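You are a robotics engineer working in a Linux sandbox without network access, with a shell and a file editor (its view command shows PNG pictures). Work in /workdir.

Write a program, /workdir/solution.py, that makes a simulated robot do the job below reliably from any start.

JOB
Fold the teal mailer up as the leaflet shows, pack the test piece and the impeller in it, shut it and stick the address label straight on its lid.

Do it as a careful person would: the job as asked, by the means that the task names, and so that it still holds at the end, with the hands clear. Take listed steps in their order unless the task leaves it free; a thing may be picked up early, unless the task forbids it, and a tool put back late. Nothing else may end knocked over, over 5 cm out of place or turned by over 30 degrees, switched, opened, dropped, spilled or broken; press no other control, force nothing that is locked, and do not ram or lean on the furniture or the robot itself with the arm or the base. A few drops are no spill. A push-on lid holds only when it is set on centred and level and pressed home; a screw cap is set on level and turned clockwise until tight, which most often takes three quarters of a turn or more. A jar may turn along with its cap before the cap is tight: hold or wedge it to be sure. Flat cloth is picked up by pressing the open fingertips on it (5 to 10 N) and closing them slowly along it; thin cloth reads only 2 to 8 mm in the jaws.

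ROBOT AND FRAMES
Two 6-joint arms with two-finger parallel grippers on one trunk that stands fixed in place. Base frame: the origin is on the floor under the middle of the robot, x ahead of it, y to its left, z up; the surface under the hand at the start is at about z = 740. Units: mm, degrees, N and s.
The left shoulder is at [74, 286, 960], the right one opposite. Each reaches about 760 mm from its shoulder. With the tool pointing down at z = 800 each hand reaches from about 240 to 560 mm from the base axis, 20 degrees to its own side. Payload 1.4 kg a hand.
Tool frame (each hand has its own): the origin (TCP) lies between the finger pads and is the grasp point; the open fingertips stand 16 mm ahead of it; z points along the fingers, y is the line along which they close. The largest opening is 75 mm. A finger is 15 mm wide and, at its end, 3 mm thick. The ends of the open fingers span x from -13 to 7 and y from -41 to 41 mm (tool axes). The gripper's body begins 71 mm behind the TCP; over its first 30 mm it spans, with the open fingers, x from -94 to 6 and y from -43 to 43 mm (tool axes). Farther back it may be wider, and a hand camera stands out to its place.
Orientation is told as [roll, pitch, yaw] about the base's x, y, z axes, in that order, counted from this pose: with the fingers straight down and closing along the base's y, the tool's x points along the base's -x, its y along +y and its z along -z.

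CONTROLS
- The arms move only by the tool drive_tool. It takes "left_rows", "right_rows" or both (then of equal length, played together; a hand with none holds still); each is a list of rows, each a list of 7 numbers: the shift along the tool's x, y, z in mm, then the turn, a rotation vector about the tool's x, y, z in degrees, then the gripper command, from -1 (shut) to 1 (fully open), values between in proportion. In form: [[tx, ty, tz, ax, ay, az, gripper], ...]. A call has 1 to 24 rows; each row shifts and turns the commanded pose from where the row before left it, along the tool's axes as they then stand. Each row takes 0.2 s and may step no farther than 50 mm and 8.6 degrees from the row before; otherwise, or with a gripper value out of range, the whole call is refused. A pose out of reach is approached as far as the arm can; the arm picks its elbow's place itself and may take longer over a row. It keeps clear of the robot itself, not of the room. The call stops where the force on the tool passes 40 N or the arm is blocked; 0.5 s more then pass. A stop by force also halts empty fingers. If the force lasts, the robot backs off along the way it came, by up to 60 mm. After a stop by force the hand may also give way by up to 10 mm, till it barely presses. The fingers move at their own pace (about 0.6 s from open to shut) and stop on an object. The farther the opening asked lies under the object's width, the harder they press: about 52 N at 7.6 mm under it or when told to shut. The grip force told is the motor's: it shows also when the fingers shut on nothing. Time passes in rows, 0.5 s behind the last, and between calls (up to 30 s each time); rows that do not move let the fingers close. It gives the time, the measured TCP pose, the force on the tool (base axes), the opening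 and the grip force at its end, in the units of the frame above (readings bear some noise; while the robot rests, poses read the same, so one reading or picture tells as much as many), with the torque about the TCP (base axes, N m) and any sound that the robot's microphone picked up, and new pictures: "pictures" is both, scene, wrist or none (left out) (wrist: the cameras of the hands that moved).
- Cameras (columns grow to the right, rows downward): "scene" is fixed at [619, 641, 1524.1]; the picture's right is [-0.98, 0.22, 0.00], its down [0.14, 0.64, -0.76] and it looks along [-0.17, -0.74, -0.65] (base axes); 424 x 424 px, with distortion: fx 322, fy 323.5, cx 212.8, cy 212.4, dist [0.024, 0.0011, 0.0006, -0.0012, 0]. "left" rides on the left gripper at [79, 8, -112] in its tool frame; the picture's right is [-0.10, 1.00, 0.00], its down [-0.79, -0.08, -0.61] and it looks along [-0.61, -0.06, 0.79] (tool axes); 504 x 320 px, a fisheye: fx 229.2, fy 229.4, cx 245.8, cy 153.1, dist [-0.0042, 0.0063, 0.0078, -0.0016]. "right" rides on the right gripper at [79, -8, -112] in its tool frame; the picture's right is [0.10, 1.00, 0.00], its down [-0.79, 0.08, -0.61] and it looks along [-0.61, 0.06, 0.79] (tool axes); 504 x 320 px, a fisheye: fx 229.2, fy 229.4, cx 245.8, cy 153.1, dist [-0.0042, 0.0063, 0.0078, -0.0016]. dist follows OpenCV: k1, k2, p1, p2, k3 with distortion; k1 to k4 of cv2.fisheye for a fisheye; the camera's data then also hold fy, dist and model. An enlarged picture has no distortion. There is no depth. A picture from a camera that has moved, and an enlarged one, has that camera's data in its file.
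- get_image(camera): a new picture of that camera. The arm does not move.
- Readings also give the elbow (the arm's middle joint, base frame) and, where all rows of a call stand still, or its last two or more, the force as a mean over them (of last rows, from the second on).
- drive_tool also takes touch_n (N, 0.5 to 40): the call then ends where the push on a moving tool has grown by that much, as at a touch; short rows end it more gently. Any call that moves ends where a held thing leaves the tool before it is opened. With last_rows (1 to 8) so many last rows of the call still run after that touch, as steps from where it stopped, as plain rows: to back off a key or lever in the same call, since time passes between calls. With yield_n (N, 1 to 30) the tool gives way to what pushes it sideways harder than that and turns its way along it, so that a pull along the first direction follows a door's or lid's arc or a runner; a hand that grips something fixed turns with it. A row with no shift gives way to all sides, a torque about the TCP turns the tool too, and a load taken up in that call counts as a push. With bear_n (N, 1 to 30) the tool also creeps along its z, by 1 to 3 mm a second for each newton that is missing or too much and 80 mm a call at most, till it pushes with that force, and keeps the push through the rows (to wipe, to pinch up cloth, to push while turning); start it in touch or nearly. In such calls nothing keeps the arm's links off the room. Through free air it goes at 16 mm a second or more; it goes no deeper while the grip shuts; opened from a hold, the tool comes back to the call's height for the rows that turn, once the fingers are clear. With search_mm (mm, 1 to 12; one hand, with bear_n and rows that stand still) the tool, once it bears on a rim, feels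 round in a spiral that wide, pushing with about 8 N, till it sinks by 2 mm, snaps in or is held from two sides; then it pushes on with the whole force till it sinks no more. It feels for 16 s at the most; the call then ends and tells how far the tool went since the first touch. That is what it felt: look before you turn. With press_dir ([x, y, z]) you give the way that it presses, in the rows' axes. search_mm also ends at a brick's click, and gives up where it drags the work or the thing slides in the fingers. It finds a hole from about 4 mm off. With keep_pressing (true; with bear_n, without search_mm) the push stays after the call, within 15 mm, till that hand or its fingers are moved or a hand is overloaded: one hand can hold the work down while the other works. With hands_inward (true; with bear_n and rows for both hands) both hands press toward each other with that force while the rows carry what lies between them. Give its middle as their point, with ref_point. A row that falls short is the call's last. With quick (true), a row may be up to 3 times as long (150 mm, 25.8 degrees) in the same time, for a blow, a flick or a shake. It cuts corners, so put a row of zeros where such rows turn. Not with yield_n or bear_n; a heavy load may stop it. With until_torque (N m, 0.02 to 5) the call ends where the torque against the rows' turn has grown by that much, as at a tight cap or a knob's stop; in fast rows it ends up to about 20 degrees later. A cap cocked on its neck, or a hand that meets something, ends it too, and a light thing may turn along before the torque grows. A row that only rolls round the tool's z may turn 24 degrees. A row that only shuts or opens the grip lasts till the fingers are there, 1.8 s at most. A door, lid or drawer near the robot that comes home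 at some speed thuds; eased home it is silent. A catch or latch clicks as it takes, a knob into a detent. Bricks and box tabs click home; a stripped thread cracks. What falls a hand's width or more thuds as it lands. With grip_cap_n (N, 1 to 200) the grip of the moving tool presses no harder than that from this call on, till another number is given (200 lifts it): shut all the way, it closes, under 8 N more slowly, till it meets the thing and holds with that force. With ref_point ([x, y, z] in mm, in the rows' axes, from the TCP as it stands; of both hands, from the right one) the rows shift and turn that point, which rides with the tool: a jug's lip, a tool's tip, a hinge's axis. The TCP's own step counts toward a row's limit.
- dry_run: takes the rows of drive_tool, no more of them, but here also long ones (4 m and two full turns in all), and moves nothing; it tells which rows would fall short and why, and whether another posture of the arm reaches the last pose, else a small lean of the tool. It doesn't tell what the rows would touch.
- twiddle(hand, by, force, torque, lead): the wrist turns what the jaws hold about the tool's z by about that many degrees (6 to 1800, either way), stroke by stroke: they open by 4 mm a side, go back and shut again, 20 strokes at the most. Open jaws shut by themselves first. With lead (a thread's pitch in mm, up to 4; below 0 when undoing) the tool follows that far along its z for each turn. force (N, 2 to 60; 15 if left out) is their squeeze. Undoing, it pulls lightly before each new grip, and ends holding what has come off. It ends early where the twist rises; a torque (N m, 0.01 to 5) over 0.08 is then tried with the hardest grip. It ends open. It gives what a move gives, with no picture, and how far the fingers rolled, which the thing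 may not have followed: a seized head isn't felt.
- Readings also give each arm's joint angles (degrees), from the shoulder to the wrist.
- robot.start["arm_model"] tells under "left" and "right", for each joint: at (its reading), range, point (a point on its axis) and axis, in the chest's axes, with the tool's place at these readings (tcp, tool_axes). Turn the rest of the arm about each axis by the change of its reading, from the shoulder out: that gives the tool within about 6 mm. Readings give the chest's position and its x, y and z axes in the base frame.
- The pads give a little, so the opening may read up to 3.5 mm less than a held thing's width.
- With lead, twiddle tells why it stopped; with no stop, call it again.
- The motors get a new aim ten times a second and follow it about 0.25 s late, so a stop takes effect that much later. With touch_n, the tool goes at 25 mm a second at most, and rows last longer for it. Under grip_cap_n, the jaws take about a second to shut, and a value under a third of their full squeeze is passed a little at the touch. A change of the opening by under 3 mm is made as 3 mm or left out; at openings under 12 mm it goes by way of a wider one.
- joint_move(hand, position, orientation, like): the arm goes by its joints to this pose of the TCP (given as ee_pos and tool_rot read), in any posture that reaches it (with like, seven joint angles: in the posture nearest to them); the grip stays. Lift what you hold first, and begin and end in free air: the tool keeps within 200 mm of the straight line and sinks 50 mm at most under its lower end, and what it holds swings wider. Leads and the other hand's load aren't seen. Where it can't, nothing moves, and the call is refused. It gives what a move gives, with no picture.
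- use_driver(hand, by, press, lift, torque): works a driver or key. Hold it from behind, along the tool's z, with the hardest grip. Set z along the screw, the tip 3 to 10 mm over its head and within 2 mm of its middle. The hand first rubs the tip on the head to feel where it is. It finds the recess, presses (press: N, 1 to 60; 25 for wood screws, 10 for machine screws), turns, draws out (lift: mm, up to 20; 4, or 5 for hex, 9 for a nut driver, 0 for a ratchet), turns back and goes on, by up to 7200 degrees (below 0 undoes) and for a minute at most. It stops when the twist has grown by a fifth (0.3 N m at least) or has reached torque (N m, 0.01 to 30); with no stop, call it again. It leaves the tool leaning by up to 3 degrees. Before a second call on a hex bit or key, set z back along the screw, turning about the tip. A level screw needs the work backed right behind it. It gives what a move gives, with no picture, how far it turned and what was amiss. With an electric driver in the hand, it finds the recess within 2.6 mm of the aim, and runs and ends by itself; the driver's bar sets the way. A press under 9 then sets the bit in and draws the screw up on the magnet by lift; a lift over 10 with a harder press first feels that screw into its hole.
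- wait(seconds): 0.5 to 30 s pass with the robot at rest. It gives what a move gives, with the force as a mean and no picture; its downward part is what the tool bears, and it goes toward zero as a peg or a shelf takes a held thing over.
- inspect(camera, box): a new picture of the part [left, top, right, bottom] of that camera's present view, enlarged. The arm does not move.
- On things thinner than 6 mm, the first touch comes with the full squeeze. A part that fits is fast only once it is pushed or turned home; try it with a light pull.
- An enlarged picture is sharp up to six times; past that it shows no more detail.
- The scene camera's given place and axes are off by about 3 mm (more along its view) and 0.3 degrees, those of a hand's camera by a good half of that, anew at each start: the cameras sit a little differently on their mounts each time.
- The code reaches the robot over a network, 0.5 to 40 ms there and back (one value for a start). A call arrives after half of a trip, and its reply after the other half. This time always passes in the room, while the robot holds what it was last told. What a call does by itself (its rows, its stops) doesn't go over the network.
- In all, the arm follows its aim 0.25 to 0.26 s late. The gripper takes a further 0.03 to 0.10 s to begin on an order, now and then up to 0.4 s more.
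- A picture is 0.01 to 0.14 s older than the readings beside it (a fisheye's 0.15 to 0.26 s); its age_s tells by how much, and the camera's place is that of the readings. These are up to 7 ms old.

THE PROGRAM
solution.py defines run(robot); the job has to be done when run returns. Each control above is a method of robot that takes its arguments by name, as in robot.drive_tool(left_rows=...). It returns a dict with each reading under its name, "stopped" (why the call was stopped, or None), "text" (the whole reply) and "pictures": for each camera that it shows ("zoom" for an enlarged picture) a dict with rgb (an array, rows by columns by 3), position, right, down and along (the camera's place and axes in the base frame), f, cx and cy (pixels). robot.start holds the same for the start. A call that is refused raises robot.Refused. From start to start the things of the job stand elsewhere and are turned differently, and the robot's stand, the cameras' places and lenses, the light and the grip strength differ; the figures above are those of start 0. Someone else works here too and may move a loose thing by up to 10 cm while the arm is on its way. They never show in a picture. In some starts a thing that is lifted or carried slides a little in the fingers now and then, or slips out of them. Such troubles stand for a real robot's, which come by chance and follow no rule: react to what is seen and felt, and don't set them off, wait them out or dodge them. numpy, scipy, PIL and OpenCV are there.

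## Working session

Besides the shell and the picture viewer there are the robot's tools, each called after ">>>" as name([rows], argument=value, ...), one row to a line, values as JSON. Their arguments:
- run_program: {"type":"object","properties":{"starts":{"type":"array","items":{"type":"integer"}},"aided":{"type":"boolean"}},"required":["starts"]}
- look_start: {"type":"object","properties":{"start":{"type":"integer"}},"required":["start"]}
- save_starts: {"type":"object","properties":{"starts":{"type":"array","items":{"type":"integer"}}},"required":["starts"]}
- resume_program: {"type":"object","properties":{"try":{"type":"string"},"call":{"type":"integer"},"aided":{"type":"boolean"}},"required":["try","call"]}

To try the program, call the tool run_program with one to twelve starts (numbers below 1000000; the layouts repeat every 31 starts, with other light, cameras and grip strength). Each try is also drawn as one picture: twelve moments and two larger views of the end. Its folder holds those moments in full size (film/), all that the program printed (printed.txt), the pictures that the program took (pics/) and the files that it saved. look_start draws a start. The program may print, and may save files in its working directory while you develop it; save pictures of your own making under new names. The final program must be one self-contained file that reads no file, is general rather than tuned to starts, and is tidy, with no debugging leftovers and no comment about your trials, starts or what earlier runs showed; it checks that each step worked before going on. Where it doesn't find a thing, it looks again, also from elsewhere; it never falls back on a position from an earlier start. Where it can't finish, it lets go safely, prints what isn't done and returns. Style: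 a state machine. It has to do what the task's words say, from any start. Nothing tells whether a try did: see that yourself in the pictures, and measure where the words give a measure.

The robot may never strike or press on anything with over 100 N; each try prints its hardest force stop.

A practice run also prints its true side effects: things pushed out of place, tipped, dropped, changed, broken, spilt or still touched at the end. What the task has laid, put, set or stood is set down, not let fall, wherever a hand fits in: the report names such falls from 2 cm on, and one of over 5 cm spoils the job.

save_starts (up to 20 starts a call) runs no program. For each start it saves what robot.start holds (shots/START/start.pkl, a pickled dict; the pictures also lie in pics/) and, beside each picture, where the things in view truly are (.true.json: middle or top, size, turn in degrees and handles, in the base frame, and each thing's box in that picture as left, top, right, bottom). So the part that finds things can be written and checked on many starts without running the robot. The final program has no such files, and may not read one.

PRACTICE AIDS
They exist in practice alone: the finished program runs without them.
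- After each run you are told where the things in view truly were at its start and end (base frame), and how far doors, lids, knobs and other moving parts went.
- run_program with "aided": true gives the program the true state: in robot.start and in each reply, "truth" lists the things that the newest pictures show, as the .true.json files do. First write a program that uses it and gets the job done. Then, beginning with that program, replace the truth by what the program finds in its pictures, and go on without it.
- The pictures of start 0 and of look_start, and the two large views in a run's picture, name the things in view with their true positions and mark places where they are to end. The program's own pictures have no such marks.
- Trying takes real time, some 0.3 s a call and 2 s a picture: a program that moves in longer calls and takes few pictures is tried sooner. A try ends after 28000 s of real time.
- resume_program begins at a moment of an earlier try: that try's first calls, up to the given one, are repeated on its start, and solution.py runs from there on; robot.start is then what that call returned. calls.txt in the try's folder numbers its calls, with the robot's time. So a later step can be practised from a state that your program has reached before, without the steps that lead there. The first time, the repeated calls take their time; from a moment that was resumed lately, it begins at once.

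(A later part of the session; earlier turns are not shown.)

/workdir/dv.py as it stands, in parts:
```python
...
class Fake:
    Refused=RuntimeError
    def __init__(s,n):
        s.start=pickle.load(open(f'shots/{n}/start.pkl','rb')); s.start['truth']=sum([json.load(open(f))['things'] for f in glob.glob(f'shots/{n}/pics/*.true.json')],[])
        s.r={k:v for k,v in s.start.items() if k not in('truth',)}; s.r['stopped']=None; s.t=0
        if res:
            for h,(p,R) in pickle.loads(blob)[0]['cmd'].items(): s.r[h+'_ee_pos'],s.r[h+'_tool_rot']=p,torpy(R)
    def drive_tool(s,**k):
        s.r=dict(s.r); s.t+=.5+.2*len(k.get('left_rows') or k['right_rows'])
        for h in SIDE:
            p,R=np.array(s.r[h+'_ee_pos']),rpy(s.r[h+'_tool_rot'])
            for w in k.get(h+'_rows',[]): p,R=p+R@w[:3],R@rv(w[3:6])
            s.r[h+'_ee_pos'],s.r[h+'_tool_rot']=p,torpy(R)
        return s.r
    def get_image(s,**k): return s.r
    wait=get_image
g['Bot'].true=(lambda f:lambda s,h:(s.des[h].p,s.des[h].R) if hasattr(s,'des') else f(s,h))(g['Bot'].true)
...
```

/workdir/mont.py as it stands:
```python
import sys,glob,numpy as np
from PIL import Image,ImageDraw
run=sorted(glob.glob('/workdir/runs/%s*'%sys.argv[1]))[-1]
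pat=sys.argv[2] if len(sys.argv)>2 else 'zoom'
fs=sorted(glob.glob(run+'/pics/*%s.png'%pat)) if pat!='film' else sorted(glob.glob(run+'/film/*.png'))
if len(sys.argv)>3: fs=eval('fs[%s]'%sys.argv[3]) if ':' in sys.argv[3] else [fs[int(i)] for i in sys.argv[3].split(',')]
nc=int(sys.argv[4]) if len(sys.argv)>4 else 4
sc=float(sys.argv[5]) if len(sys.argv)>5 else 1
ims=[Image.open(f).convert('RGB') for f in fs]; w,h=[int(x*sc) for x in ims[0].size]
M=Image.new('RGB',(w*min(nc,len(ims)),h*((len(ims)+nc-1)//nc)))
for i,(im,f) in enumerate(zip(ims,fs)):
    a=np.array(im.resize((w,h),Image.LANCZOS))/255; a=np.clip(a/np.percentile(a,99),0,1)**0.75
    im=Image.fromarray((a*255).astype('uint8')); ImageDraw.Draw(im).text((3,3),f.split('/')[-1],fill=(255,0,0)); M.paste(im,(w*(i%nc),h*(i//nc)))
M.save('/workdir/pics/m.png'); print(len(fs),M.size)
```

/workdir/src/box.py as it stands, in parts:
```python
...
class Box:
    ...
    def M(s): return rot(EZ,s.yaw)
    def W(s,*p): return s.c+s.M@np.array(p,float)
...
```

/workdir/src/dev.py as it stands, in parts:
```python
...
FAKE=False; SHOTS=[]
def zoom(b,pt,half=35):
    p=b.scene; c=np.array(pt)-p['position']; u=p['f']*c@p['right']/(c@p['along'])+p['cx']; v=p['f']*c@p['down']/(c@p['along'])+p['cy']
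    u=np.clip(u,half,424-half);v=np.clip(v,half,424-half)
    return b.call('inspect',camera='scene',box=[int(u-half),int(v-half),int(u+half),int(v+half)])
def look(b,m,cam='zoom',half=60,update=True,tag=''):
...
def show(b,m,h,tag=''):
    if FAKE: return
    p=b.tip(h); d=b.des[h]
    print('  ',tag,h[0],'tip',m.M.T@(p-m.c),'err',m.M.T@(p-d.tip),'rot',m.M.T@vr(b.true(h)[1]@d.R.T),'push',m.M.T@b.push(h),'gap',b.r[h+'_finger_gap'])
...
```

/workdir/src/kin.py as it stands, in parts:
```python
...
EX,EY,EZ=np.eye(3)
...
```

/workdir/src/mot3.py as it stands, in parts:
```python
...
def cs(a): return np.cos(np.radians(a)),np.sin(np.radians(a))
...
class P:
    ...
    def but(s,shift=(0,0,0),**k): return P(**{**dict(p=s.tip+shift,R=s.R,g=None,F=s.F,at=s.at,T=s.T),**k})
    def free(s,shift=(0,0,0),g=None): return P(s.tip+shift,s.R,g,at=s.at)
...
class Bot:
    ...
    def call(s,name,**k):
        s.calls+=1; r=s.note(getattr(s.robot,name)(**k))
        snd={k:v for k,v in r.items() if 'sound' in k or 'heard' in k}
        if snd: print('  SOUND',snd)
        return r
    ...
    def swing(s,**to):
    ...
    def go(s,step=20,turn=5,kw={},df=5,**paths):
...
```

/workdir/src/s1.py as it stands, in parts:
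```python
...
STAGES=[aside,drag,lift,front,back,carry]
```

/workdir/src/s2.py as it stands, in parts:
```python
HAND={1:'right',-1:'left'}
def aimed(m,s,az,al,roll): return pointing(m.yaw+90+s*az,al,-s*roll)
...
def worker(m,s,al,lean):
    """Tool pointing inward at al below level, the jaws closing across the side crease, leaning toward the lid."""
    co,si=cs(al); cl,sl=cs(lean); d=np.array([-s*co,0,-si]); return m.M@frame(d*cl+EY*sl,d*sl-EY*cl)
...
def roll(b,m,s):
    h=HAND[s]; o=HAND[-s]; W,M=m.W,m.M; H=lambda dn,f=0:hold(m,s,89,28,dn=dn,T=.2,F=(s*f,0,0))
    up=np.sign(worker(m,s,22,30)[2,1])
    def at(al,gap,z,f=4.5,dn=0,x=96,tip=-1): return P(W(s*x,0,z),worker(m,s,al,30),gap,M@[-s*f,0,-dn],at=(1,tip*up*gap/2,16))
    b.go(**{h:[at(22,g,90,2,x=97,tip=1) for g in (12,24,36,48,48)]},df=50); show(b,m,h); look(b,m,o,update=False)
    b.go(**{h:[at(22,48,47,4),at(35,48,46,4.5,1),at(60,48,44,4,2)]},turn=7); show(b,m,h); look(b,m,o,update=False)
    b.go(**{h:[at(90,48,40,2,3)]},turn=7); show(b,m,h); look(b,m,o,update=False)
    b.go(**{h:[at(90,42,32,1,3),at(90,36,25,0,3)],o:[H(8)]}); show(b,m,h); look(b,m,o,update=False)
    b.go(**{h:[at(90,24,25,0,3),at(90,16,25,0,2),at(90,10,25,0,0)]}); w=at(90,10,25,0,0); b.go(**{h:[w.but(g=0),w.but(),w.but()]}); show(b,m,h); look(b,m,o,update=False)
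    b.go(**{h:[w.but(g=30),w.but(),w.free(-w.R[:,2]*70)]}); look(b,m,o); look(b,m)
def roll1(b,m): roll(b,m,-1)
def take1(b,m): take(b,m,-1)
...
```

>>> resume_program(try="runs/032_start22", call=38, aided=true)

```text
start 22: the program ran to its end; ended at 163 s after 46 calls; force stops 0; side effects: sp box front is still touched; sp box left inner is still touched; picture: runs/035_start22/film.png
truly, at the start (base frame, mm): teal mailer middle [433.0, -12.0, 741.0], turned -180.0 degrees; test piece middle [264.0, 212.0, 749.0], turned 80.0 degrees; teal mailer inside top [433.0, -16.0, 743.0], turned -180.0 degrees; impeller middle [492.0, 318.0, 749.0], turned -51.0 degrees; address label middle [363.0, -390.0, 815.0], turned -90.0 degrees; teal mailer right lid wing middle [328.0, -187.0, 741.0], turned to 0.0 degrees (shut 90.0, open 0.0); teal mailer lid middle [433.0, -187.0, 741.0], turned to -0.0 degrees (shut 90.0, open 0.0); teal mailer right back ear middle [318.0, -99.0, 741.0], turned to 0.0 degrees (shut 90.0, open 0.0); teal mailer back wall middle [433.0, -100.0, 741.0], turned to -0.0 degrees (shut 90.0, open 0.0); teal mailer tuck flap middle [433.0, -269.0, 741.0], turned to -0.0 degrees (shut 90.0, open 0.0); teal mailer right outer wall middle [308.0, -12.0, 741.0], turned to -0.0 degrees (shut 90.0, open 0.0); teal mailer left lid wing middle [538.0, -187.0, 741.0], turned to 0.0 degrees (shut 90.0, open 0.0); teal mailer right front ear middle [318.0, 74.0, 741.0], turned to -0.0 degrees (shut 90.0, open 0.0); label feeder middle [401.0, -390.0, 777.0], turned -90.0 degrees; teal mailer right wall top middle [273.0, -12.0, 741.0], turned to 0.0 degrees (shut 90.0, open 0.0); teal mailer right inner wall middle [239.0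, -12.0, 741.0], turned to 0.0 degrees (shut 90.0, open 0.0)
truly, at the end (base frame, mm): teal mailer middle [390.0, -10.0, 742.0], turned -92.0 degrees; test piece middle [425.0, 478.0, 749.0], turned -169.0 degrees; teal mailer inside top [394.0, -10.0, 743.0], turned -92.0 degrees; impeller middle [518.0, 448.0, 749.0], turned 10.0 degrees; teal mailer left inner wall middle [392.0, 85.0, 814.0], turned to 67.3 degrees (shut 90.0, open 0.0); teal mailer front wall middle [333.0, -9.0, 773.0], turned to 90.0 degrees (shut 90.0, open 0.0); teal mailer left wall top middle [393.0, 114.0, 800.0], turned to 31.9 degrees (shut 90.0, open 0.0); teal mailer right front ear middle [330.0, -124.0, 772.0], turned to -0.2 degrees (shut 90.0, open 0.0); teal mailer left front ear middle [361.0, 82.0, 772.0], turned to 87.4 degrees (shut 90.0, open 0.0); teal mailer left outer wall middle [393.0, 99.0, 769.0], turned to 60.6 degrees (shut 90.0, open 0.0); teal mailer left back ear middle [435.0, 84.0, 778.0], turned to 77.5 degrees (shut 90.0, open 0.0); teal mailer right outer wall middle [387.0, -135.0, 742.0], turned to 0.6 degrees (shut 90.0, open 0.0); teal mailer right wall top middle [386.0, -170.0, 742.0], turned to 1.1 degrees (shut 90.0, open 0.0); teal mailer back wall middle [456.0, -12.0, 772.0], turned to 71.6 degrees (shut 90.0, open 0.0); teal mailer left lid wing middle [487.0, 92.0, 854.0], turned to 0.1 degrees (shut 90.0, open 0.0); teal mailer right back ear middle [454.0, -127.0, 770.0], turned to -3.9 degrees (shut 90.0, open 0.0)
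truly, parts that move: teal mailer right lid wing turns from 90 (shut) to 0 (open) degrees: 0 at the start, 0 to 0.5 on the way, 0.4 at the end; teal mailer lid turns from 90 (shut) to 0 (open) degrees: -0 at the start, -0.3 to -0 on the way, -0 at the end; teal mailer right back ear turns from 90 (shut) to 0 (open) degrees: 0 at the start, -4 to 0 on the way, -3.9 at the end; teal mailer back wall turns from 90 (shut) to 0 (open) degrees: -0 at the start, -0 to 83 on the way, 71.6 at the end; teal mailer tuck flap turns from 90 (shut) to 0 (open) degrees: -0 at the start, -0 to -0 on the way, 0 at the end; teal mailer right outer wall turns from 90 (shut) to 0 (open) degrees: -0 at the start, -0 to 2.6 on the way, 0.6 at the end; teal mailer left lid wing turns from 90 (shut) to 0 (open) degrees: 0 at the start, 0 to 0.1 on the way, 0.1 at the end; teal mailer right front ear turns from 90 (shut) to 0 (open) degrees: -0 at the start, -0.3 to -0 on the way, -0.2 at the end
ip [ 32.2 -64.7  28.3] err [-5.8 -5.3 -1. ] rot [-1.1  0.6  1. ] push [ 2.8 -1.2 -8. ] gap 2.2
  t=113 box [397.0, 3.0, 742.0] -90.0 tilt 0 front=84 back=77 bear+=-4 outer+=1
== mark take1 call 54
  ! arm 183 body 10 joint 27 {'left': array([310.3, 174.9, 800.5])}
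    l tip [-54.4 -37.2  23.4] err [  5.1 -11.    0.9] rot [-2.2 -0.8 -1.1] push [-0.1 -0.7  0.3] gap 0.0
  t=123 box [396.0, 2.0, 741.0] -89.0 tilt 0 front=85 back=77 bear+=-4 fear-=155 bear-=-4
    l tip [-56.5  38.1  32.9] err [3.  8.8 6.6] rot [ 1.9 -0.9 -0.3] push [ 2.5  2.3 -2.5] gap 0.0
  t=138 box [396.0, -3.0, 741.0] -91.0 tilt 0 front=85 back=70 fear-=87 bear-=137
  t=141 box [396.0, -3.0, 741.0] -91.0 tilt 0 front=85 back=70 fear-=87 bear-=76
== mark ears1 call 65
    l tip [-98.   -4.2  90.5] err [ 1.3 -4.2  1.2] rot [-0.1 -0.3 -0.7] push [ 2.1  0.6 -0.3] gap 0.0
    r tip [ 40.9 -63.1  27.5] err [ 2.9 -6.1 -2. ] rot [-2.4 -0.1 -0.3] push [ -3.2   0.2 -14.8] gap 2.2
  t=152 box [392.0, -10.0, 741.0] -92.0 tilt 0 front=91 back=70 outer+=1 top+=1 fear-=89 bear-=87 outer-=83 top-=5 inner-=4
== mark raise1 call 70
    l tip [-94.4  -2.6  92.1] err [ 2.6 -2.6  2.1] rot [ 0.3 -0.3 -1. ] push [ 1.2  0.3 -0. ] gap 48.4
  t=153 box [392.0, -10.0, 741.0] -92.0 tilt 0 front=91 back=70 outer+=1 top+=1 fear-=90 bear-=90 outer-=90 top-=5 inner-=4
    l tip [-95.2  -0.5  47.8] err [ 0.8 -0.5  3.8] rot [-0.1 -1.   0.1] push [ 6.3  2.7 -7.3] gap 48.8
  t=156 box [393.0, -10.0, 741.0] -92.0 tilt 0 front=91 back=71 outer+=1 top+=1 fear-=93 bear-=100 outer-=90 top-=62 inner-=26
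    l tip [-93.2   1.1  42.3] err [2.8 1.1 2.3] rot [ 0.4 -0.9  0.1] push [ 1.6 -0.1 -2.8] gap 48.8
  t=157 box [393.0, -10.0, 741.0] -92.0 tilt 0 front=91 back=70 outer+=1 top+=1 fear-=92 bear-=95 outer-=90 top-=45 inner-=80
    l tip [-90.9   3.1  40.2] err [ 5.1  3.1 15.2] rot [ 1.1 -0.3 -0.6] push [  1.    4.4 -12.2] gap 36.0
  t=159 box [393.0, -12.0, 741.0] -93.0 tilt 0 front=90 back=71 outer+=1 top+=1 fear-=93 bear-=93 outer-=90 top-=36 inner-=101
    l tip [-84.8   3.4  40.2] err [11.2  3.4 15.2] rot [ 1.  -2.7 -0.2] push [-0.1  3.1 -6. ] gap 26.0
  t=161 box [393.0, -12.0, 741.0] -93.0 tilt 0 front=90 back=71 outer+=1 top+=1 fear-=90 bear-=89 outer-=90 top-=32 inner-=113
  t=163 box [390.0, -10.0, 742.0] -92.0 tilt 0 front=90 back=72 top+=1 fear-=87 bear-=78 outer-=61 top-=32 inner-=67
  t=163 box [390.0, -10.0, 742.0] -92.0 tilt 0 front=90 back=72 top+=1 fear-=87 bear-=78 outer-=61 top-=32 inner-=67
== mark roll1 call 84
```

```bash
cd /workdir && head -12 runs/035_start22/printed.txt; python3 mont.py 035 left : 3 0.9; cp pics/m.png pics/m0.png;  python3 mont.py 035 right : 4 0.7; tail -50 runs/035_start22/calls.txt | cut -c1-100 | head -22
```

```text
  t=97 box [430.0, 39.0, 742.0] -112.0 tilt 0 front=65 back=78 bear+=-4
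  t=100 box [436.0, 37.0, 741.0] -112.0 tilt 0 front=50 back=77 bear+=-4
  t=103 box [436.0, 37.0, 741.0] -112.0 tilt 0 front=50 bear+=-4
== mark carry call 48
  ! arm 152 body 6 joint 39 {'right': array([293.2,   5.1, 818.5])}
    r tip [ 36.5 -74.   22.9] err [-1.5  0.4 -0.1] rot [0.2 0.3 0.2] push [ 0.5 -0.3 -0.1] gap 2.2
  t=111 box [436.0, 38.0, 741.0] -111.0 tilt 0 front=84 back=77 bear+=-4
    r tip [ 32.2 -64.7  28.3] err [-5.8 -5.3 -1. ] rot [-1.1  0.6  1. ] push [ 2.8 -1.2 -8. ] gap 2.2
  t=113 box [397.0, 3.0, 742.0] -90.0 tilt 0 front=84 back=77 bear+=-4 outer+=1
== mark take1 call 54
  ! arm 183 body 10 joint 27 {'left': array([310.3, 174.9, 800.5])}
    l tip [-54.4 -37.2  23.4] err [  5.1 -11.    0.9] rot [-2.2 -0.8 -1.1] push [-0.1 -0.7  0.3] gap 0.0
2 (906, 288)
12 (1408, 672)
35 79.7 s wait
36 79.7 s inspect
37 83.7 s drive_tool
38 83.7 s inspect
39 89.3 s drive_tool
40 90.2 s drive_tool
41 91.8 s wait
42 94.0 s drive_tool
43 96.9 s drive_tool
44 97.0 s get_image
45 99.6 s drive_tool
46 99.6 s get_image
47 103.2 s drive_tool
48 103.3 s inspect
49 105.7 s drive_tool
50 108.1 s drive_tool
51 110.9 s drive_tool
52 110.9 s get_image
53 113.3 s drive_tool
54 113.4 s get_image
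55 115.4 s drive_tool
56 120.7 s drive_tool
```

View /workdir/pics/m.png

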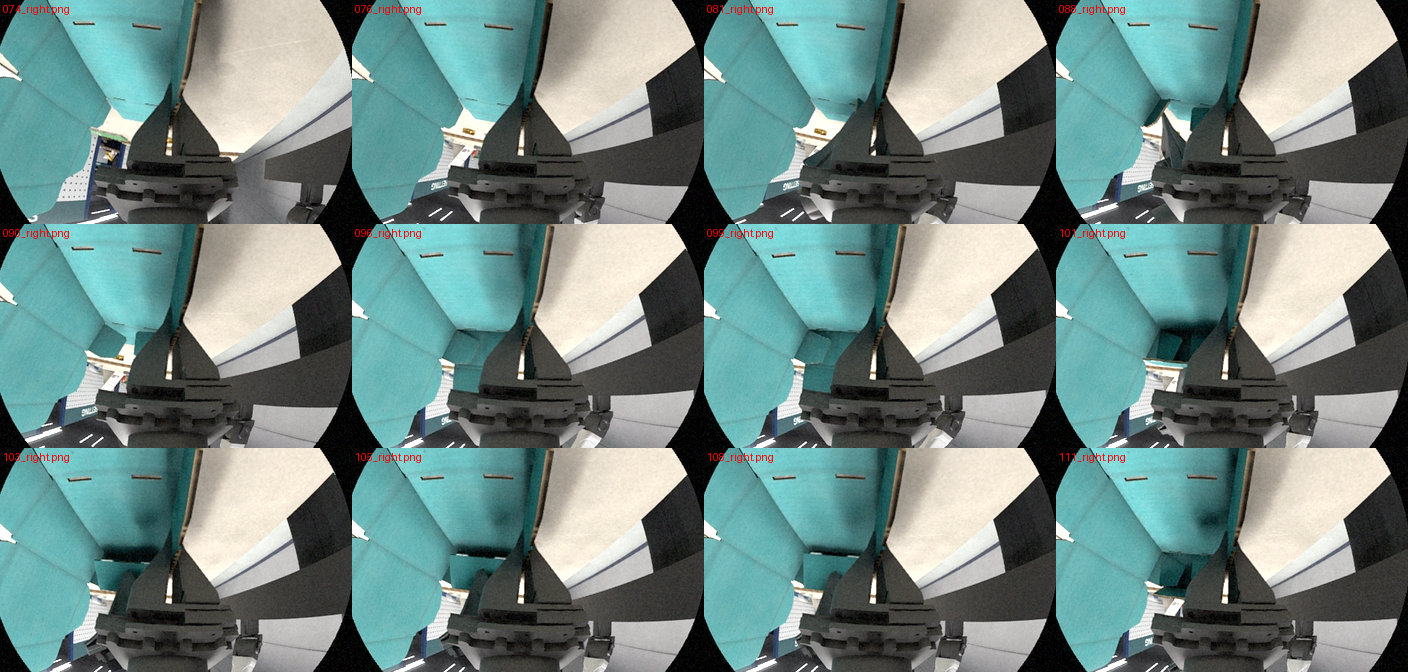

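```bash
cd /workdir && cat > src/t1.py <<'E'
def repush(b,m,s=-1):
    h=HAND[s]; W=m.W; R=aimed(m,s,118,25,90)
    def at(a,f=0):
        co,si=cs(a); return P(W(s*80,56.5+45*co+5*si,1.5+45*si),R,F=m.M@[0,-f,0])
    w=at(55); b.swing(**{h:w.free(m.M@[s*90,20,10])}); b.go(**{h:[w,at(70,1),at(90,5),at(91,7)]},step=12); show(b,m,h); b.call('wait',seconds=2); look(b,m,HAND[-s],update=False)
    b.go(**{h:[at(88,2),at(78),at(60),w.free(m.M@[s*90,20,10])]},step=6); look(b,m,HAND[-s])
STAGES.insert(STAGES.index(raise1),repush)
E
python3 dv.py s1,s2,t1 035:ears1
```

```text
resume runs/035_start22 call 65
; mark(b,m,f.__name__)
                   ~^^^^^
  File "solution.py", line 392, in repush
    w=at(55); b.swing(**{h:w.free(m.M@[s*90,20,10])}); b.go(**{h:[w,at(70,1),at(90,5),at(91,7)]},step=12); show(b,m,h); b.call('wait',seconds=2); look(b,m,HAND[-s],update=False)
              ~~~~~~~^^^^^^^^^^^^^^^^^^^^^^^^^^^^^^^^
  File "solution.py", line 129, in swing
    Q={h:(s.joints(h,s.des[h]),s.joints(h,w)) for h,w in to.items()}
                               ~~~~~~~~^^^^^
  File "solution.py", line 123, in joints
    if margin(q)<0: raise RuntimeError(f'reach {h} {w.tip} {q}')
                    ^^^^^^^^^^^^^^^^^^^^^^^^^^^^^^^^^^^^^^^^^^^^
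RuntimeError: reach left [505.4 165.1 788.4] None

robot time 0
```

>>> resume_program(try="runs/035_start22", call=65, aided=true)

```text
start 22: the program ran to its end; ended at 141 s after 0 calls; force stops 0; side effects: sp box front is still touched; picture: runs/036_start22/film.png
truly, at the start (base frame, mm): teal mailer middle [433.0, -12.0, 741.0], turned -180.0 degrees; test piece middle [264.0, 212.0, 749.0], turned 80.0 degrees; teal mailer inside top [433.0, -16.0, 743.0], turned -180.0 degrees; impeller middle [492.0, 318.0, 749.0], turned -51.0 degrees; address label middle [363.0, -390.0, 815.0], turned -90.0 degrees; teal mailer right lid wing middle [328.0, -187.0, 741.0], turned to 0.0 degrees (shut 90.0, open 0.0); teal mailer lid middle [433.0, -187.0, 741.0], turned to -0.0 degrees (shut 90.0, open 0.0); teal mailer right back ear middle [318.0, -99.0, 741.0], turned to 0.0 degrees (shut 90.0, open 0.0); teal mailer back wall middle [433.0, -100.0, 741.0], turned to -0.0 degrees (shut 90.0, open 0.0); teal mailer tuck flap middle [433.0, -269.0, 741.0], turned to -0.0 degrees (shut 90.0, open 0.0); teal mailer right outer wall middle [308.0, -12.0, 741.0], turned to -0.0 degrees (shut 90.0, open 0.0); teal mailer left lid wing middle [538.0, -187.0, 741.0], turned to 0.0 degrees (shut 90.0, open 0.0); teal mailer right front ear middle [318.0, 74.0, 741.0], turned to -0.0 degrees (shut 90.0, open 0.0); label feeder middle [401.0, -390.0, 777.0], turned -90.0 degrees; teal mailer right wall top middle [273.0, -12.0, 741.0], turned to 0.0 degrees (shut 90.0, open 0.0); teal mailer right inner wall middle [239.0, -12.0, 741.0], turned to 0.0 degrees (shut 90.0, open 0.0)
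truly, at the end (base frame, mm): teal mailer middle [396.0, -3.0, 741.0], turned -91.0 degrees; test piece middle [425.0, 478.0, 749.0], turned -169.0 degrees; teal mailer inside top [400.0, -3.0, 743.0], turned -91.0 degrees; impeller middle [518.0, 448.0, 749.0], turned 10.0 degrees; address label middle [363.0, -390.0, 815.0], turned -90.0 degrees; teal mailer front wall middle [337.0, -2.0, 773.0], turned to 85.2 degrees (shut 90.0, open 0.0); teal mailer right front ear middle [335.0, -117.0, 772.0], turned to 0.0 degrees (shut 90.0, open 0.0); teal mailer left wall top middle [398.0, 157.0, 742.0], turned to -0.0 degrees (shut 90.0, open 0.0); teal mailer left inner wall middle [399.0, 191.0, 742.0], turned to -0.0 degrees (shut 90.0, open 0.0); teal mailer left outer wall middle [398.0, 122.0, 742.0], turned to 0.2 degrees (shut 90.0, open 0.0); teal mailer left back ear middle [441.0, 92.0, 778.0], turned to 76.3 degrees (shut 90.0, open 0.0); teal mailer left front ear middle [363.0, 88.0, 774.0], turned to 86.9 degrees (shut 90.0, open 0.0); teal mailer right outer wall middle [394.0, -128.0, 742.0], turned to 0.6 degrees (shut 90.0, open 0.0); teal mailer left lid wing middle [494.0, 100.0, 853.0], turned to 0.1 degrees (shut 90.0, open 0.0); teal mailer right wall top middle [394.0, -163.0, 742.0], turned to -0.0 degrees (shut 90.0, open 0.0); teal mailer back wall middle [463.0, -4.0, 771.0], turned to 70.0 degrees (shut 90.0, open 0.0)
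truly, parts that move: teal mailer right lid wing turns from 90 (shut) to 0 (open) degrees: 0 at the start, 0 to 0.5 on the way, 0.4 at the end; teal mailer lid turns from 90 (shut) to 0 (open) degrees: -0 at the start, -0.3 to -0 on the way, -0 at the end; teal mailer right back ear turns from 90 (shut) to 0 (open) degrees: 0 at the start, -4 to 0 on the way, -4 at the end; teal mailer back wall turns from 90 (shut) to 0 (open) degrees: -0 at the start, -0 to 83 on the way, 70 at the end; teal mailer tuck flap turns from 90 (shut) to 0 (open) degrees: -0 at the start, -0 to -0 on the way, 0 at the end; teal mailer right outer wall turns from 90 (shut) to 0 (open) degrees: -0 at the start, -0 to 0.7 on the way, 0.6 at the end; teal mailer left lid wing turns from 90 (shut) to 0 (open) degrees: 0 at the start, 0 to 0.1 on the way, 0.1 at the end; teal mailer right front ear turns from 90 (shut) to 0 (open) degrees: -0 at the start, -0 to -0 on the way, 0 at the end
; mark(b,m,f.__name__)
                   ~^^^^^
  File "solution.py", line 392, in repush
    w=at(55); b.swing(**{h:w.free(m.M@[s*90,20,10])}); b.go(**{h:[w,at(70,1),at(90,5),at(91,7)]},step=12); show(b,m,h); b.call('wait',seconds=2); look(b,m,HAND[-s],update=False)
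              ~~~~~~~^^^^^^^^^^^^^^^^^^^^^^^^^^^^^^^^
  File "solution.py", line 129, in swing
    Q={h:(s.joints(h,s.des[h]),s.joints(h,w)) for h,w in to.items()}
                               ~~~~~~~~^^^^^
  File "solution.py", line 123, in joints
    if margin(q)<0: raise RuntimeError(f'reach {h} {w.tip} {q}')
                    ^^^^^^^^^^^^^^^^^^^^^^^^^^^^^^^^^^^^^^^^^^^^
RuntimeError: reach left [505.4 165.1 788.4] None
```

```bash
cd /workdir && sed -i 's/aimed(m,s,118,25,90)/aimed(m,s,92,22,90)/; s/45\*co+5\*si/45*co+8*si/; s/\[s\*90,20,10\]/[s*70,0,20]/g' src/t1.py && python3 dv.py s1,s2,t1 035:ears1
```

```text
resume runs/035_start22 call 65
  ~ left bear-:fing+2 wing-:rail+1 | repush w=at(55); b.swing(**{h:w.free(m.M@[s*70,0,20])}); b.go(**{h:
  ~ left bear-:fing+8 wing-:rail+7 | repush b.go(**{h:[at(88,2),at(78),at(60),w.free(m.M@[s*70,0,20])]},
== mark repush call 69
  ~ right fear+:fing+7 | raise_side b.swing(**{h:P(W(s*265,-30,70),R)}); b.go(**{o:[H(0,2),H(0,u
  ~ right fear+:fing+4 | raise_side b.go(**{h:[at(25,85),at(40,82),at(55,82),at(70,84),at(88,88)
== mark raise1 call 73
  ~ left fear-:fing+1 | roll b.go(**{h:[at(90,48,40,2,3)]},turn=7); show(b,m,h); look(b,m
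  ~ right fear+:fing+4 | roll b.go(**{h:[at(90,42,32,1,3),at(90,36,25,0,3)],o:[H(8)]}); sh
  ~ left fear-:fing+9 | roll b.go(**{h:[at(90,24,25,0,3),at(90,16,25,0,2),at(90,10,25,0,0
  ~ left fear-:fing+4 | roll b.go(**{h:[at(90,24,25,0,3),at(90,16,25,0,2),at(90,10,25,0,0
== mark roll1 call 80
robot time 29
```

>>> resume_program(try="runs/035_start22", call=65, aided=true)

```text
start 22: the program ran to its end; ended at 175 s after 25 calls; force stops 0; side effects: sp box front is still touched; sp box left inner is still touched; picture: runs/037_start22/film.png
truly, at the start (base frame, mm): teal mailer middle [433.0, -12.0, 741.0], turned -180.0 degrees; test piece middle [264.0, 212.0, 749.0], turned 80.0 degrees; teal mailer inside top [433.0, -16.0, 743.0], turned -180.0 degrees; impeller middle [492.0, 318.0, 749.0], turned -51.0 degrees; address label middle [363.0, -390.0, 815.0], turned -90.0 degrees; teal mailer right lid wing middle [328.0, -187.0, 741.0], turned to 0.0 degrees (shut 90.0, open 0.0); teal mailer lid middle [433.0, -187.0, 741.0], turned to -0.0 degrees (shut 90.0, open 0.0); teal mailer right back ear middle [318.0, -99.0, 741.0], turned to 0.0 degrees (shut 90.0, open 0.0); teal mailer back wall middle [433.0, -100.0, 741.0], turned to -0.0 degrees (shut 90.0, open 0.0); teal mailer tuck flap middle [433.0, -269.0, 741.0], turned to -0.0 degrees (shut 90.0, open 0.0); teal mailer right outer wall middle [308.0, -12.0, 741.0], turned to -0.0 degrees (shut 90.0, open 0.0); teal mailer left lid wing middle [538.0, -187.0, 741.0], turned to 0.0 degrees (shut 90.0, open 0.0); teal mailer right front ear middle [318.0, 74.0, 741.0], turned to -0.0 degrees (shut 90.0, open 0.0); label feeder middle [401.0, -390.0, 777.0], turned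 -90.0 degrees; teal mailer right wall top middle [273.0, -12.0, 741.0], turned to 0.0 degrees (shut 90.0, open 0.0); teal mailer right inner wall middle [239.0, -12.0, 741.0], turned to 0.0 degrees (shut 90.0, open 0.0)
truly, at the end (base frame, mm): teal mailer middle [386.0, -11.0, 741.0], turned -90.0 degrees; test piece middle [425.0, 478.0, 749.0], turned -169.0 degrees; teal mailer inside top [390.0, -11.0, 743.0], turned -90.0 degrees; impeller middle [518.0, 448.0, 749.0], turned 10.0 degrees; address label middle [363.0, -390.0, 815.0], turned -90.0 degrees; teal mailer front wall middle [329.0, -11.0, 773.0], turned to 89.9 degrees (shut 90.0, open 0.0); teal mailer left inner wall middle [386.0, 90.0, 812.0], turned to 68.5 degrees (shut 90.0, open 0.0); teal mailer right front ear middle [328.0, -126.0, 772.0], turned to -0.2 degrees (shut 90.0, open 0.0); teal mailer left front ear middle [354.0, 80.0, 772.0], turned to 86.9 degrees (shut 90.0, open 0.0); teal mailer left wall top middle [386.0, 118.0, 797.0], turned to 33.5 degrees (shut 90.0, open 0.0); teal mailer left outer wall middle [386.0, 100.0, 767.0], turned to 54.9 degrees (shut 90.0, open 0.0); teal mailer left back ear middle [424.0, 83.0, 776.0], turned to 79.5 degrees (shut 90.0, open 0.0); teal mailer right outer wall middle [385.0, -136.0, 742.0], turned to 0.6 degrees (shut 90.0, open 0.0); teal mailer left lid wing middle [465.0, 94.0, 858.0], turned to 0.1 degrees (shut 90.0, open 0.0); teal mailer back wall middle [448.0, -11.0, 773.0], turned to 79.1 degrees (shut 90.0, open 0.0); teal mailer right wall top middle [385.0, -171.0, 742.0], turned to 1.2 degrees (shut 90.0, open 0.0)
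truly, parts that move: teal mailer right lid wing turns from 90 (shut) to 0 (open) degrees: 0 at the start, 0 to 0.4 on the way, 0.4 at the end; teal mailer lid turns from 90 (shut) to 0 (open) degrees: -0 at the start, -0 to 0.1 on the way, 0.1 at the end; teal mailer right back ear turns from 90 (shut) to 0 (open) degrees: 0 at the start, -3.9 to 0 on the way, -3.9 at the end; teal mailer back wall turns from 90 (shut) to 0 (open) degrees: -0 at the start, -0 to 92.5 on the way, 79.1 at the end; teal mailer tuck flap turns from 90 (shut) to 0 (open) degrees: -0 at the start, -0 to -0 on the way, -0 at the end; teal mailer right outer wall turns from 90 (shut) to 0 (open) degrees: -0 at the start, -0 to 2.5 on the way, 0.6 at the end; teal mailer left lid wing turns from 90 (shut) to 0 (open) degrees: 0 at the start, 0 to 0.1 on the way, 0.1 at the end; teal mailer right front ear turns from 90 (shut) to 0 (open) degrees: -0 at the start, -0.3 to -0 on the way, -0.2 at the end
    l tip [-80.4  53.   45. ] err [ -0.4 -10.7  -1.5] rot [-3.2  0.1 -0. ] push [ 1.1 -4.6  0.3] gap 0.0
  t=150 box [391.0, -2.0, 743.0] -89.0 tilt 2 front=88 back=92 fear-=87 bear-=76
  t=155 box [391.0, -2.0, 741.0] -89.0 tilt 0 front=86 back=83 bear+=-4 bear-=76
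== mark repush call 71
    l tip [-97.4  -2.8  91.8] err [ 1.9 -2.8  2.4] rot [ 0.3 -0.4 -0.6] push [ 1.3  0.  -0.4] gap 0.0
    r tip [ 40.7 -63.9  27.8] err [ 2.7 -6.9 -1.7] rot [-2.3 -0.2 -0.2] push [ -2.8   0.1 -13.9] gap 2.2
  t=163 box [386.0, -9.0, 741.0] -90.0 tilt 0 front=91 back=77 outer+=1 top+=1 fear-=89 bear-=88 outer-=84 top-=5 inner-=4
== mark raise1 call 76
    l tip [-94.4  -2.2  91.8] err [ 2.6 -2.2  1.8] rot [-0.1 -0.4 -1.1] push [1.4 0.6 0. ] gap 47.6
  t=165 box [386.0, -9.0, 741.0] -90.0 tilt 0 front=91 back=77 outer+=1 top+=1 fear-=90 bear-=90 outer-=90 top-=5 inner-=4
    l tip [-94.9   2.3  48.5] err [1.1 2.3 4.5] rot [ 0.3 -0.8  0.2] push [ 6.1  2.1 -6.4] gap 47.6
  t=167 box [387.0, -10.0, 741.0] -90.0 tilt 0 front=91 back=77 outer+=1 fear-=93 bear-=97 outer-=90 top-=64 inner-=22
    l tip [-93.2   3.2  41.9] err [2.8 3.2 1.9] rot [ 0.6 -0.8  0.2] push [ 1.7 -0.5 -2.4] gap 47.6
  t=169 box [387.0, -10.0, 741.0] -90.0 tilt 0 front=91 back=78 outer+=1 fear-=92 bear-=96 outer-=90 top-=62 inner-=63
    l tip [-92.5   3.8  28.9] err [3.5 3.8 3.9] rot [ 1.1 -0.7 -0. ] push [-0.2 -0.  -4.1] gap 34.2
  t=170 box [386.0, -12.0, 741.0] -91.0 tilt 0 front=90 back=78 outer+=1 top+=1 fear-=90 bear-=93 outer-=90 top-=55 inner-=93
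    l tip [-92.9   2.9  27.1] err [3.1 2.9 2.1] rot [ 0.9 -0.4 -0.8] push [-0.1 -0.1 -1.1] gap 8.2
  t=173 box [386.0, -12.0, 742.0] -91.0 tilt 0 front=90 back=79 outer+=1 top+=1 fear-=90 bear-=90 outer-=90 top-=56 inner-=123
  t=175 box [386.0, -11.0, 741.0] -90.0 tilt 0 front=90 back=79 top+=1 fear-=87 bear-=80 outer-=55 top-=34 inner-=68
  t=175 box [386.0, -11.0, 741.0] -90.0 tilt 0 front=90 back=79 top+=1 fear-=87 bear-=80 outer-=55 top-=34 inner-=68
== mark roll1 call 90
```

```bash
cd /workdir && python3 - <<'E'
s=open('src/s2.py').read()
a=s.index("    b.go(**{h:[at(90,24,25,0,3)"); c=s.index("def roll1")
s=s[:a]+"    b.go(**{h:[at(90,24,25,0,3),at(90,16,25,0,2),at(90,11,25,0,0),at(90,11,25,0,0)]}); show(b,m,h); look(b,m,o)\n"+s[c:]
s=s.replace("; show(b,m,h); look(b,m,o,update=False)\n","\n")
open('src/s2.py','w').write(s)
E
cat > src/t1.py <<'E'
def repush(b,m): pass
STAGES.insert(STAGES.index(raise1),repush)
def palm(b,m,s=-1):
    h=HAND[s]; o=HAND[-s]; W=m.W
    at=lambda y,z,lean,g=None,dn=0:P(W(s*90,y,z),worker(m,s,90,lean),g,T=np.cross(-87*worker(m,s,90,lean)[:,2]/1000,-dn*EZ),F=-dn*EZ)
    b.go(**{h:[at(20,25,38,12),at(35,22,48),at(35,12,48)]}); show(b,m,h); look(b,m,o,update=False)
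    for dn in (12,25):
        b.go(**{h:[at(35,10,48,dn=dn)]}); show(b,m,h); look(b,m,o,update=False)
    b.call('wait',seconds=5); show(b,m,h); look(b,m,o,update=False); zoom(b,W(s*90,0,60),25)
STAGES+=[palm]
E
python3 dv.py s1,s2,t1 037:repush | tail -12
```

```text
  File "solution.py", line 395, in palm
    b.call('wait',seconds=5); show(b,m,h); look(b,m,o,update=False); zoom(b,W(s*90,0,60),25)
                                                                     ~~~~^^^^^^^^^^^^^^^^^^^
  File "solution.py", line 222, in zoom
    return b.call('inspect',camera='scene',box=[int(u-half),int(v-half),int(u+half),int(v+half)])
           ~~~~~~^^^^^^^^^^^^^^^^^^^^^^^^^^^^^^^^^^^^^^^^^^^^^^^^^^^^^^^^^^^^^^^^^^^^^^^^^^^^^^^^
  File "solution.py", line 104, in call
    s.calls+=1; r=s.note(getattr(s.robot,name)(**k))
                         ~~~~~~~^^^^^^^^^^^^^^
AttributeError: 'Fake' object has no attribute 'inspect'

robot time 19
```

```bash
cd /workdir && sed -i 's/    wait=get_image/    wait=inspect=get_image/' dv.py && python3 dv.py s1,s2,t1 037:repush | tail -12
```

```text
  ~ right fear+:fing+7 | raise_side b.swing(**{h:P(W(s*265,-30,70),R)}); b.go(**{o:[H(0,2),H(0,u
  ~ right fear+:fing+5 | raise_side b.go(**{h:[at(25,85),at(40,82),at(55,82),at(70,84),at(88,88)
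== mark raise1 call 75
  ~ left fear-:fing+0 | roll b.go(**{h:[at(90,48,40,2,3)]},turn=7)
  ~ right fear+:fing+6 | roll b.go(**{h:[at(90,42,32,1,3),at(90,36,25,0,3)],o:[H(8)]})
  ~ left fear-:fing+9 | roll b.go(**{h:[at(90,24,25,0,3),at(90,16,25,0,2),at(90,11,25,0,0
== mark roll1 call 80
  ~ left fear-:rail+2 bear-:fing+4 | palm b.go(**{h:[at(20,25,38,12),at(35,22,48),at(35,12,48)]}); sho
  ~ left floor:fing+2 front:body-8 fear-:body-4 bear-:edge+0 outer-:fing-4 table:fing-13 | palm b.go(**{h:[at(35,10,48,dn=dn)]}); show(b,m,h); look(b,m,o,up
  ~ left front:body-8 fear-:body-4 bear-:edge+1 outer-:edge-4 top-:edge-1 inner-:edge-2 table:fing-42 | palm b.go(**{h:[at(35,10,48,dn=dn)]}); show(b,m,h); look(b,m,o,up
== mark palm call 85
robot time 19
```

>>> resume_program(try="runs/037_start22", call=71, aided=true)

```text
start 22: the program ran to its end; ended at 182 s after 20 calls; force stops 0; side effects: sp box front is still touched; sp box left side is still touched; sp box left inner is still touched; sp box left roll is still touched; picture: runs/038_start22/film.png
truly, at the start (base frame, mm): teal mailer middle [433.0, -12.0, 741.0], turned -180.0 degrees; test piece middle [264.0, 212.0, 749.0], turned 80.0 degrees; teal mailer inside top [433.0, -16.0, 743.0], turned -180.0 degrees; impeller middle [492.0, 318.0, 749.0], turned -51.0 degrees; address label middle [363.0, -390.0, 815.0], turned -90.0 degrees; teal mailer right lid wing middle [328.0, -187.0, 741.0], turned to 0.0 degrees (shut 90.0, open 0.0); teal mailer lid middle [433.0, -187.0, 741.0], turned to -0.0 degrees (shut 90.0, open 0.0); teal mailer right back ear middle [318.0, -99.0, 741.0], turned to 0.0 degrees (shut 90.0, open 0.0); teal mailer back wall middle [433.0, -100.0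, 741.0], turned to -0.0 degrees (shut 90.0, open 0.0); teal mailer tuck flap middle [433.0, -269.0, 741.0], turned to -0.0 degrees (shut 90.0, open 0.0); teal mailer right outer wall middle [308.0, -12.0, 741.0], turned to -0.0 degrees (shut 90.0, open 0.0); teal mailer left lid wing middle [538.0, -187.0, 741.0], turned to 0.0 degrees (shut 90.0, open 0.0); teal mailer right front ear middle [318.0, 74.0, 741.0], turned to -0.0 degrees (shut 90.0, open 0.0); label feeder middle [401.0, -390.0, 777.0], turned -90.0 degrees; teal mailer right wall top middle [273.0, -12.0, 741.0], turned to 0.0 degrees (shut 90.0, open 0.0); teal mailer right inner wall middle [239.0, -12.0, 741.0], turned to 0.0 degrees (shut 90.0, open 0.0)
truly, at the end (base frame, mm): teal mailer middle [402.0, -23.0, 742.0], turned -95.0 degrees; test piece middle [425.0, 478.0, 749.0], turned -169.0 degrees; teal mailer inside top [406.0, -24.0, 743.0], turned -95.0 degrees; impeller middle [518.0, 448.0, 749.0], turned 10.0 degrees; address label middle [363.0, -390.0, 815.0], turned -90.0 degrees; teal mailer left outer wall middle [410.0, 69.0, 773.0], turned to 90.4 degrees (shut 90.0, open 0.0); teal mailer left inner wall middle [410.0, 62.0, 777.0], turned to 120.4 degrees (shut 90.0, open 0.0); teal mailer left front ear middle [378.0, 69.0, 772.0], turned to 90.0 degrees (shut 90.0, open 0.0); teal mailer left wall top middle [410.0, 66.0, 806.0], turned to 56.9 degrees (shut 90.0, open 0.0); teal mailer left back ear middle [446.0, 63.0, 775.0], turned to 89.9 degrees (shut 90.0, open 0.0); teal mailer front wall middle [345.0, -18.0, 773.0], turned to 88.4 degrees (shut 90.0, open 0.0); teal mailer right front ear middle [334.0, -132.0, 772.0], turned to -0.2 degrees (shut 90.0, open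 0.0); teal mailer right outer wall middle [390.0, -148.0, 742.0], turned to 0.7 degrees (shut 90.0, open 0.0); teal mailer back wall middle [463.0, -29.0, 773.0], turned to 81.2 degrees (shut 90.0, open 0.0); teal mailer left lid wing middle [486.0, 74.0, 858.0], turned to 0.1 degrees (shut 90.0, open 0.0); teal mailer right wall top middle [386.0, -182.0, 743.0], turned to 1.2 degrees (shut 90.0, open 0.0)
truly, parts that move: teal mailer right lid wing turns from 90 (shut) to 0 (open) degrees: 0 at the start, 0 to 0.4 on the way, 0.4 at the end; teal mailer lid turns from 90 (shut) to 0 (open) degrees: -0 at the start, -0 to 0.1 on the way, 0.1 at the end; teal mailer right back ear turns from 90 (shut) to 0 (open) degrees: 0 at the start, -3.9 to 0 on the way, -3.9 at the end; teal mailer back wall turns from 90 (shut) to 0 (open) degrees: -0 at the start, -0 to 92.5 on the way, 81.2 at the end; teal mailer tuck flap turns from 90 (shut) to 0 (open) degrees: -0 at the start, -0 to -0 on the way, -0 at the end; teal mailer right outer wall turns from 90 (shut) to 0 (open) degrees: -0 at the start, -0 to 2.5 on the way, 0.7 at the end; teal mailer left lid wing turns from 90 (shut) to 0 (open) degrees: 0 at the start, 0 to 0.1 on the way, 0.1 at the end; teal mailer right front ear turns from 90 (shut) to 0 (open) degrees: -0 at the start, -0.3 to -0 on the way, -0.2 at the end
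    l tip [-97.2  -2.6  90.1] err [ 2.1 -2.6  0.8] rot [ 0.  -0.2 -0.5] push [ 0.7 -0.3  0.2] gap 0.0
    r tip [ 41.1 -64.2  27.7] err [ 3.1 -7.2 -1.8] rot [-2.8 -0.  -0.3] push [ -3.7   0.5 -15.8] gap 2.2
  t=163 box [386.0, -9.0, 741.0] -90.0 tilt 0 front=91 back=77 outer+=1 top+=1 fear-=89 bear-=88 outer-=84 top-=5 inner-=4
== mark raise1 call 76
    l tip [-92.    2.7  25.2] err [4.  2.7 0.2] rot [ 0.8 -0.8 -0. ] push [-0.7 -0.9  1. ] gap 12.0
  t=172 box [386.0, -11.0, 741.0] -90.0 tilt 0 front=90 back=78 outer+=1 top+=1 fear-=90 bear-=90 outer-=90 top-=56 inner-=118
== mark roll1 call 82
    l tip [-77.8  28.3  23.7] err [12.2 -6.7 11.7] rot [-0.1 -0.1 -2.9] push [  2.1  11.1 -12.1] gap 10.6
  t=173 box [401.0, -24.0, 742.0] -96.0 tilt 0 front=90 back=79 outer+=1 top+=1 fear-=90 bear-=90 outer-=90 top-=54 inner-=122
    l tip [-75.2  30.9  18.2] err [14.8 -4.1  8.2] rot [ 1.2 -0.6 -3. ] push [  0.8   9.7 -19.8] gap 10.4
  t=175 box [401.0, -24.0, 742.0] -96.0 tilt 0 front=89 back=80 outer+=1 top+=1 fear-=90 bear-=90 outer-=90 top-=56 inner-=122
    l tip [-75.   25.9   8.9] err [15.  -9.1 -1.1] rot [ 0.1 -0.7 -3.5] push [ -1.2   7.9 -25.8] gap 12.0
  t=176 box [402.0, -23.0, 742.0] -95.0 tilt 0 front=89 back=80 outer+=1 top+=1 fear-=90 bear-=90 outer-=90 top-=54 inner-=122
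    l tip [-75.6  25.9   8.6] err [14.4 -9.1 -1.4] rot [-0.  -0.6 -3.4] push [ -1.2   7.6 -25.4] gap 11.4
  t=182 box [402.0, -23.0, 742.0] -95.0 tilt 0 front=88 back=81 outer+=1 top+=1 fear-=90 bear-=90 outer-=90 top-=57 inner-=120
== mark palm call 91
```

```bash
cd /workdir && cat >> src/t1.py <<'E'
def snap(b,m,s=-1):
    h=HAND[s]; o=HAND[-s]; w=b.des[h]
    for cap in (8,15,30,200):
        b.go(**{h:[w.but(g=0)]+[w.but()]*6},kw=dict(grip_cap_n=cap)); show(b,m,h,cap); look(b,m,o,update=False)
    b.go(**{h:[w.but(g=4)]+[w.but()]*4}); show(b,m,h); look(b,m,o,update=False)
    b.go(**{h:[w.but(g=9)]+[w.but()]*4}); show(b,m,h); look(b,m,o,update=False)
    b.go(**{h:[w.but(g=20)]+[w.but()]*4}); show(b,m,h); look(b,m,o,update=False)
    if not FAKE: b.call('inspect',camera=o,box=[120,100,280,260])
STAGES+=[snap]
E
python3 dv.py s1,s2,t1 038:palm | tail -3
```

```text
  ~ left fear-:rail+0 outer-:rail-3 top-:body+6 inner-:rail+4 table:fing-43 | snap b.go(**{h:[w.but(g=20)]+[w.but()]*4}); show(b,m,h); look(b,m
== mark snap call 98
robot time 12
```

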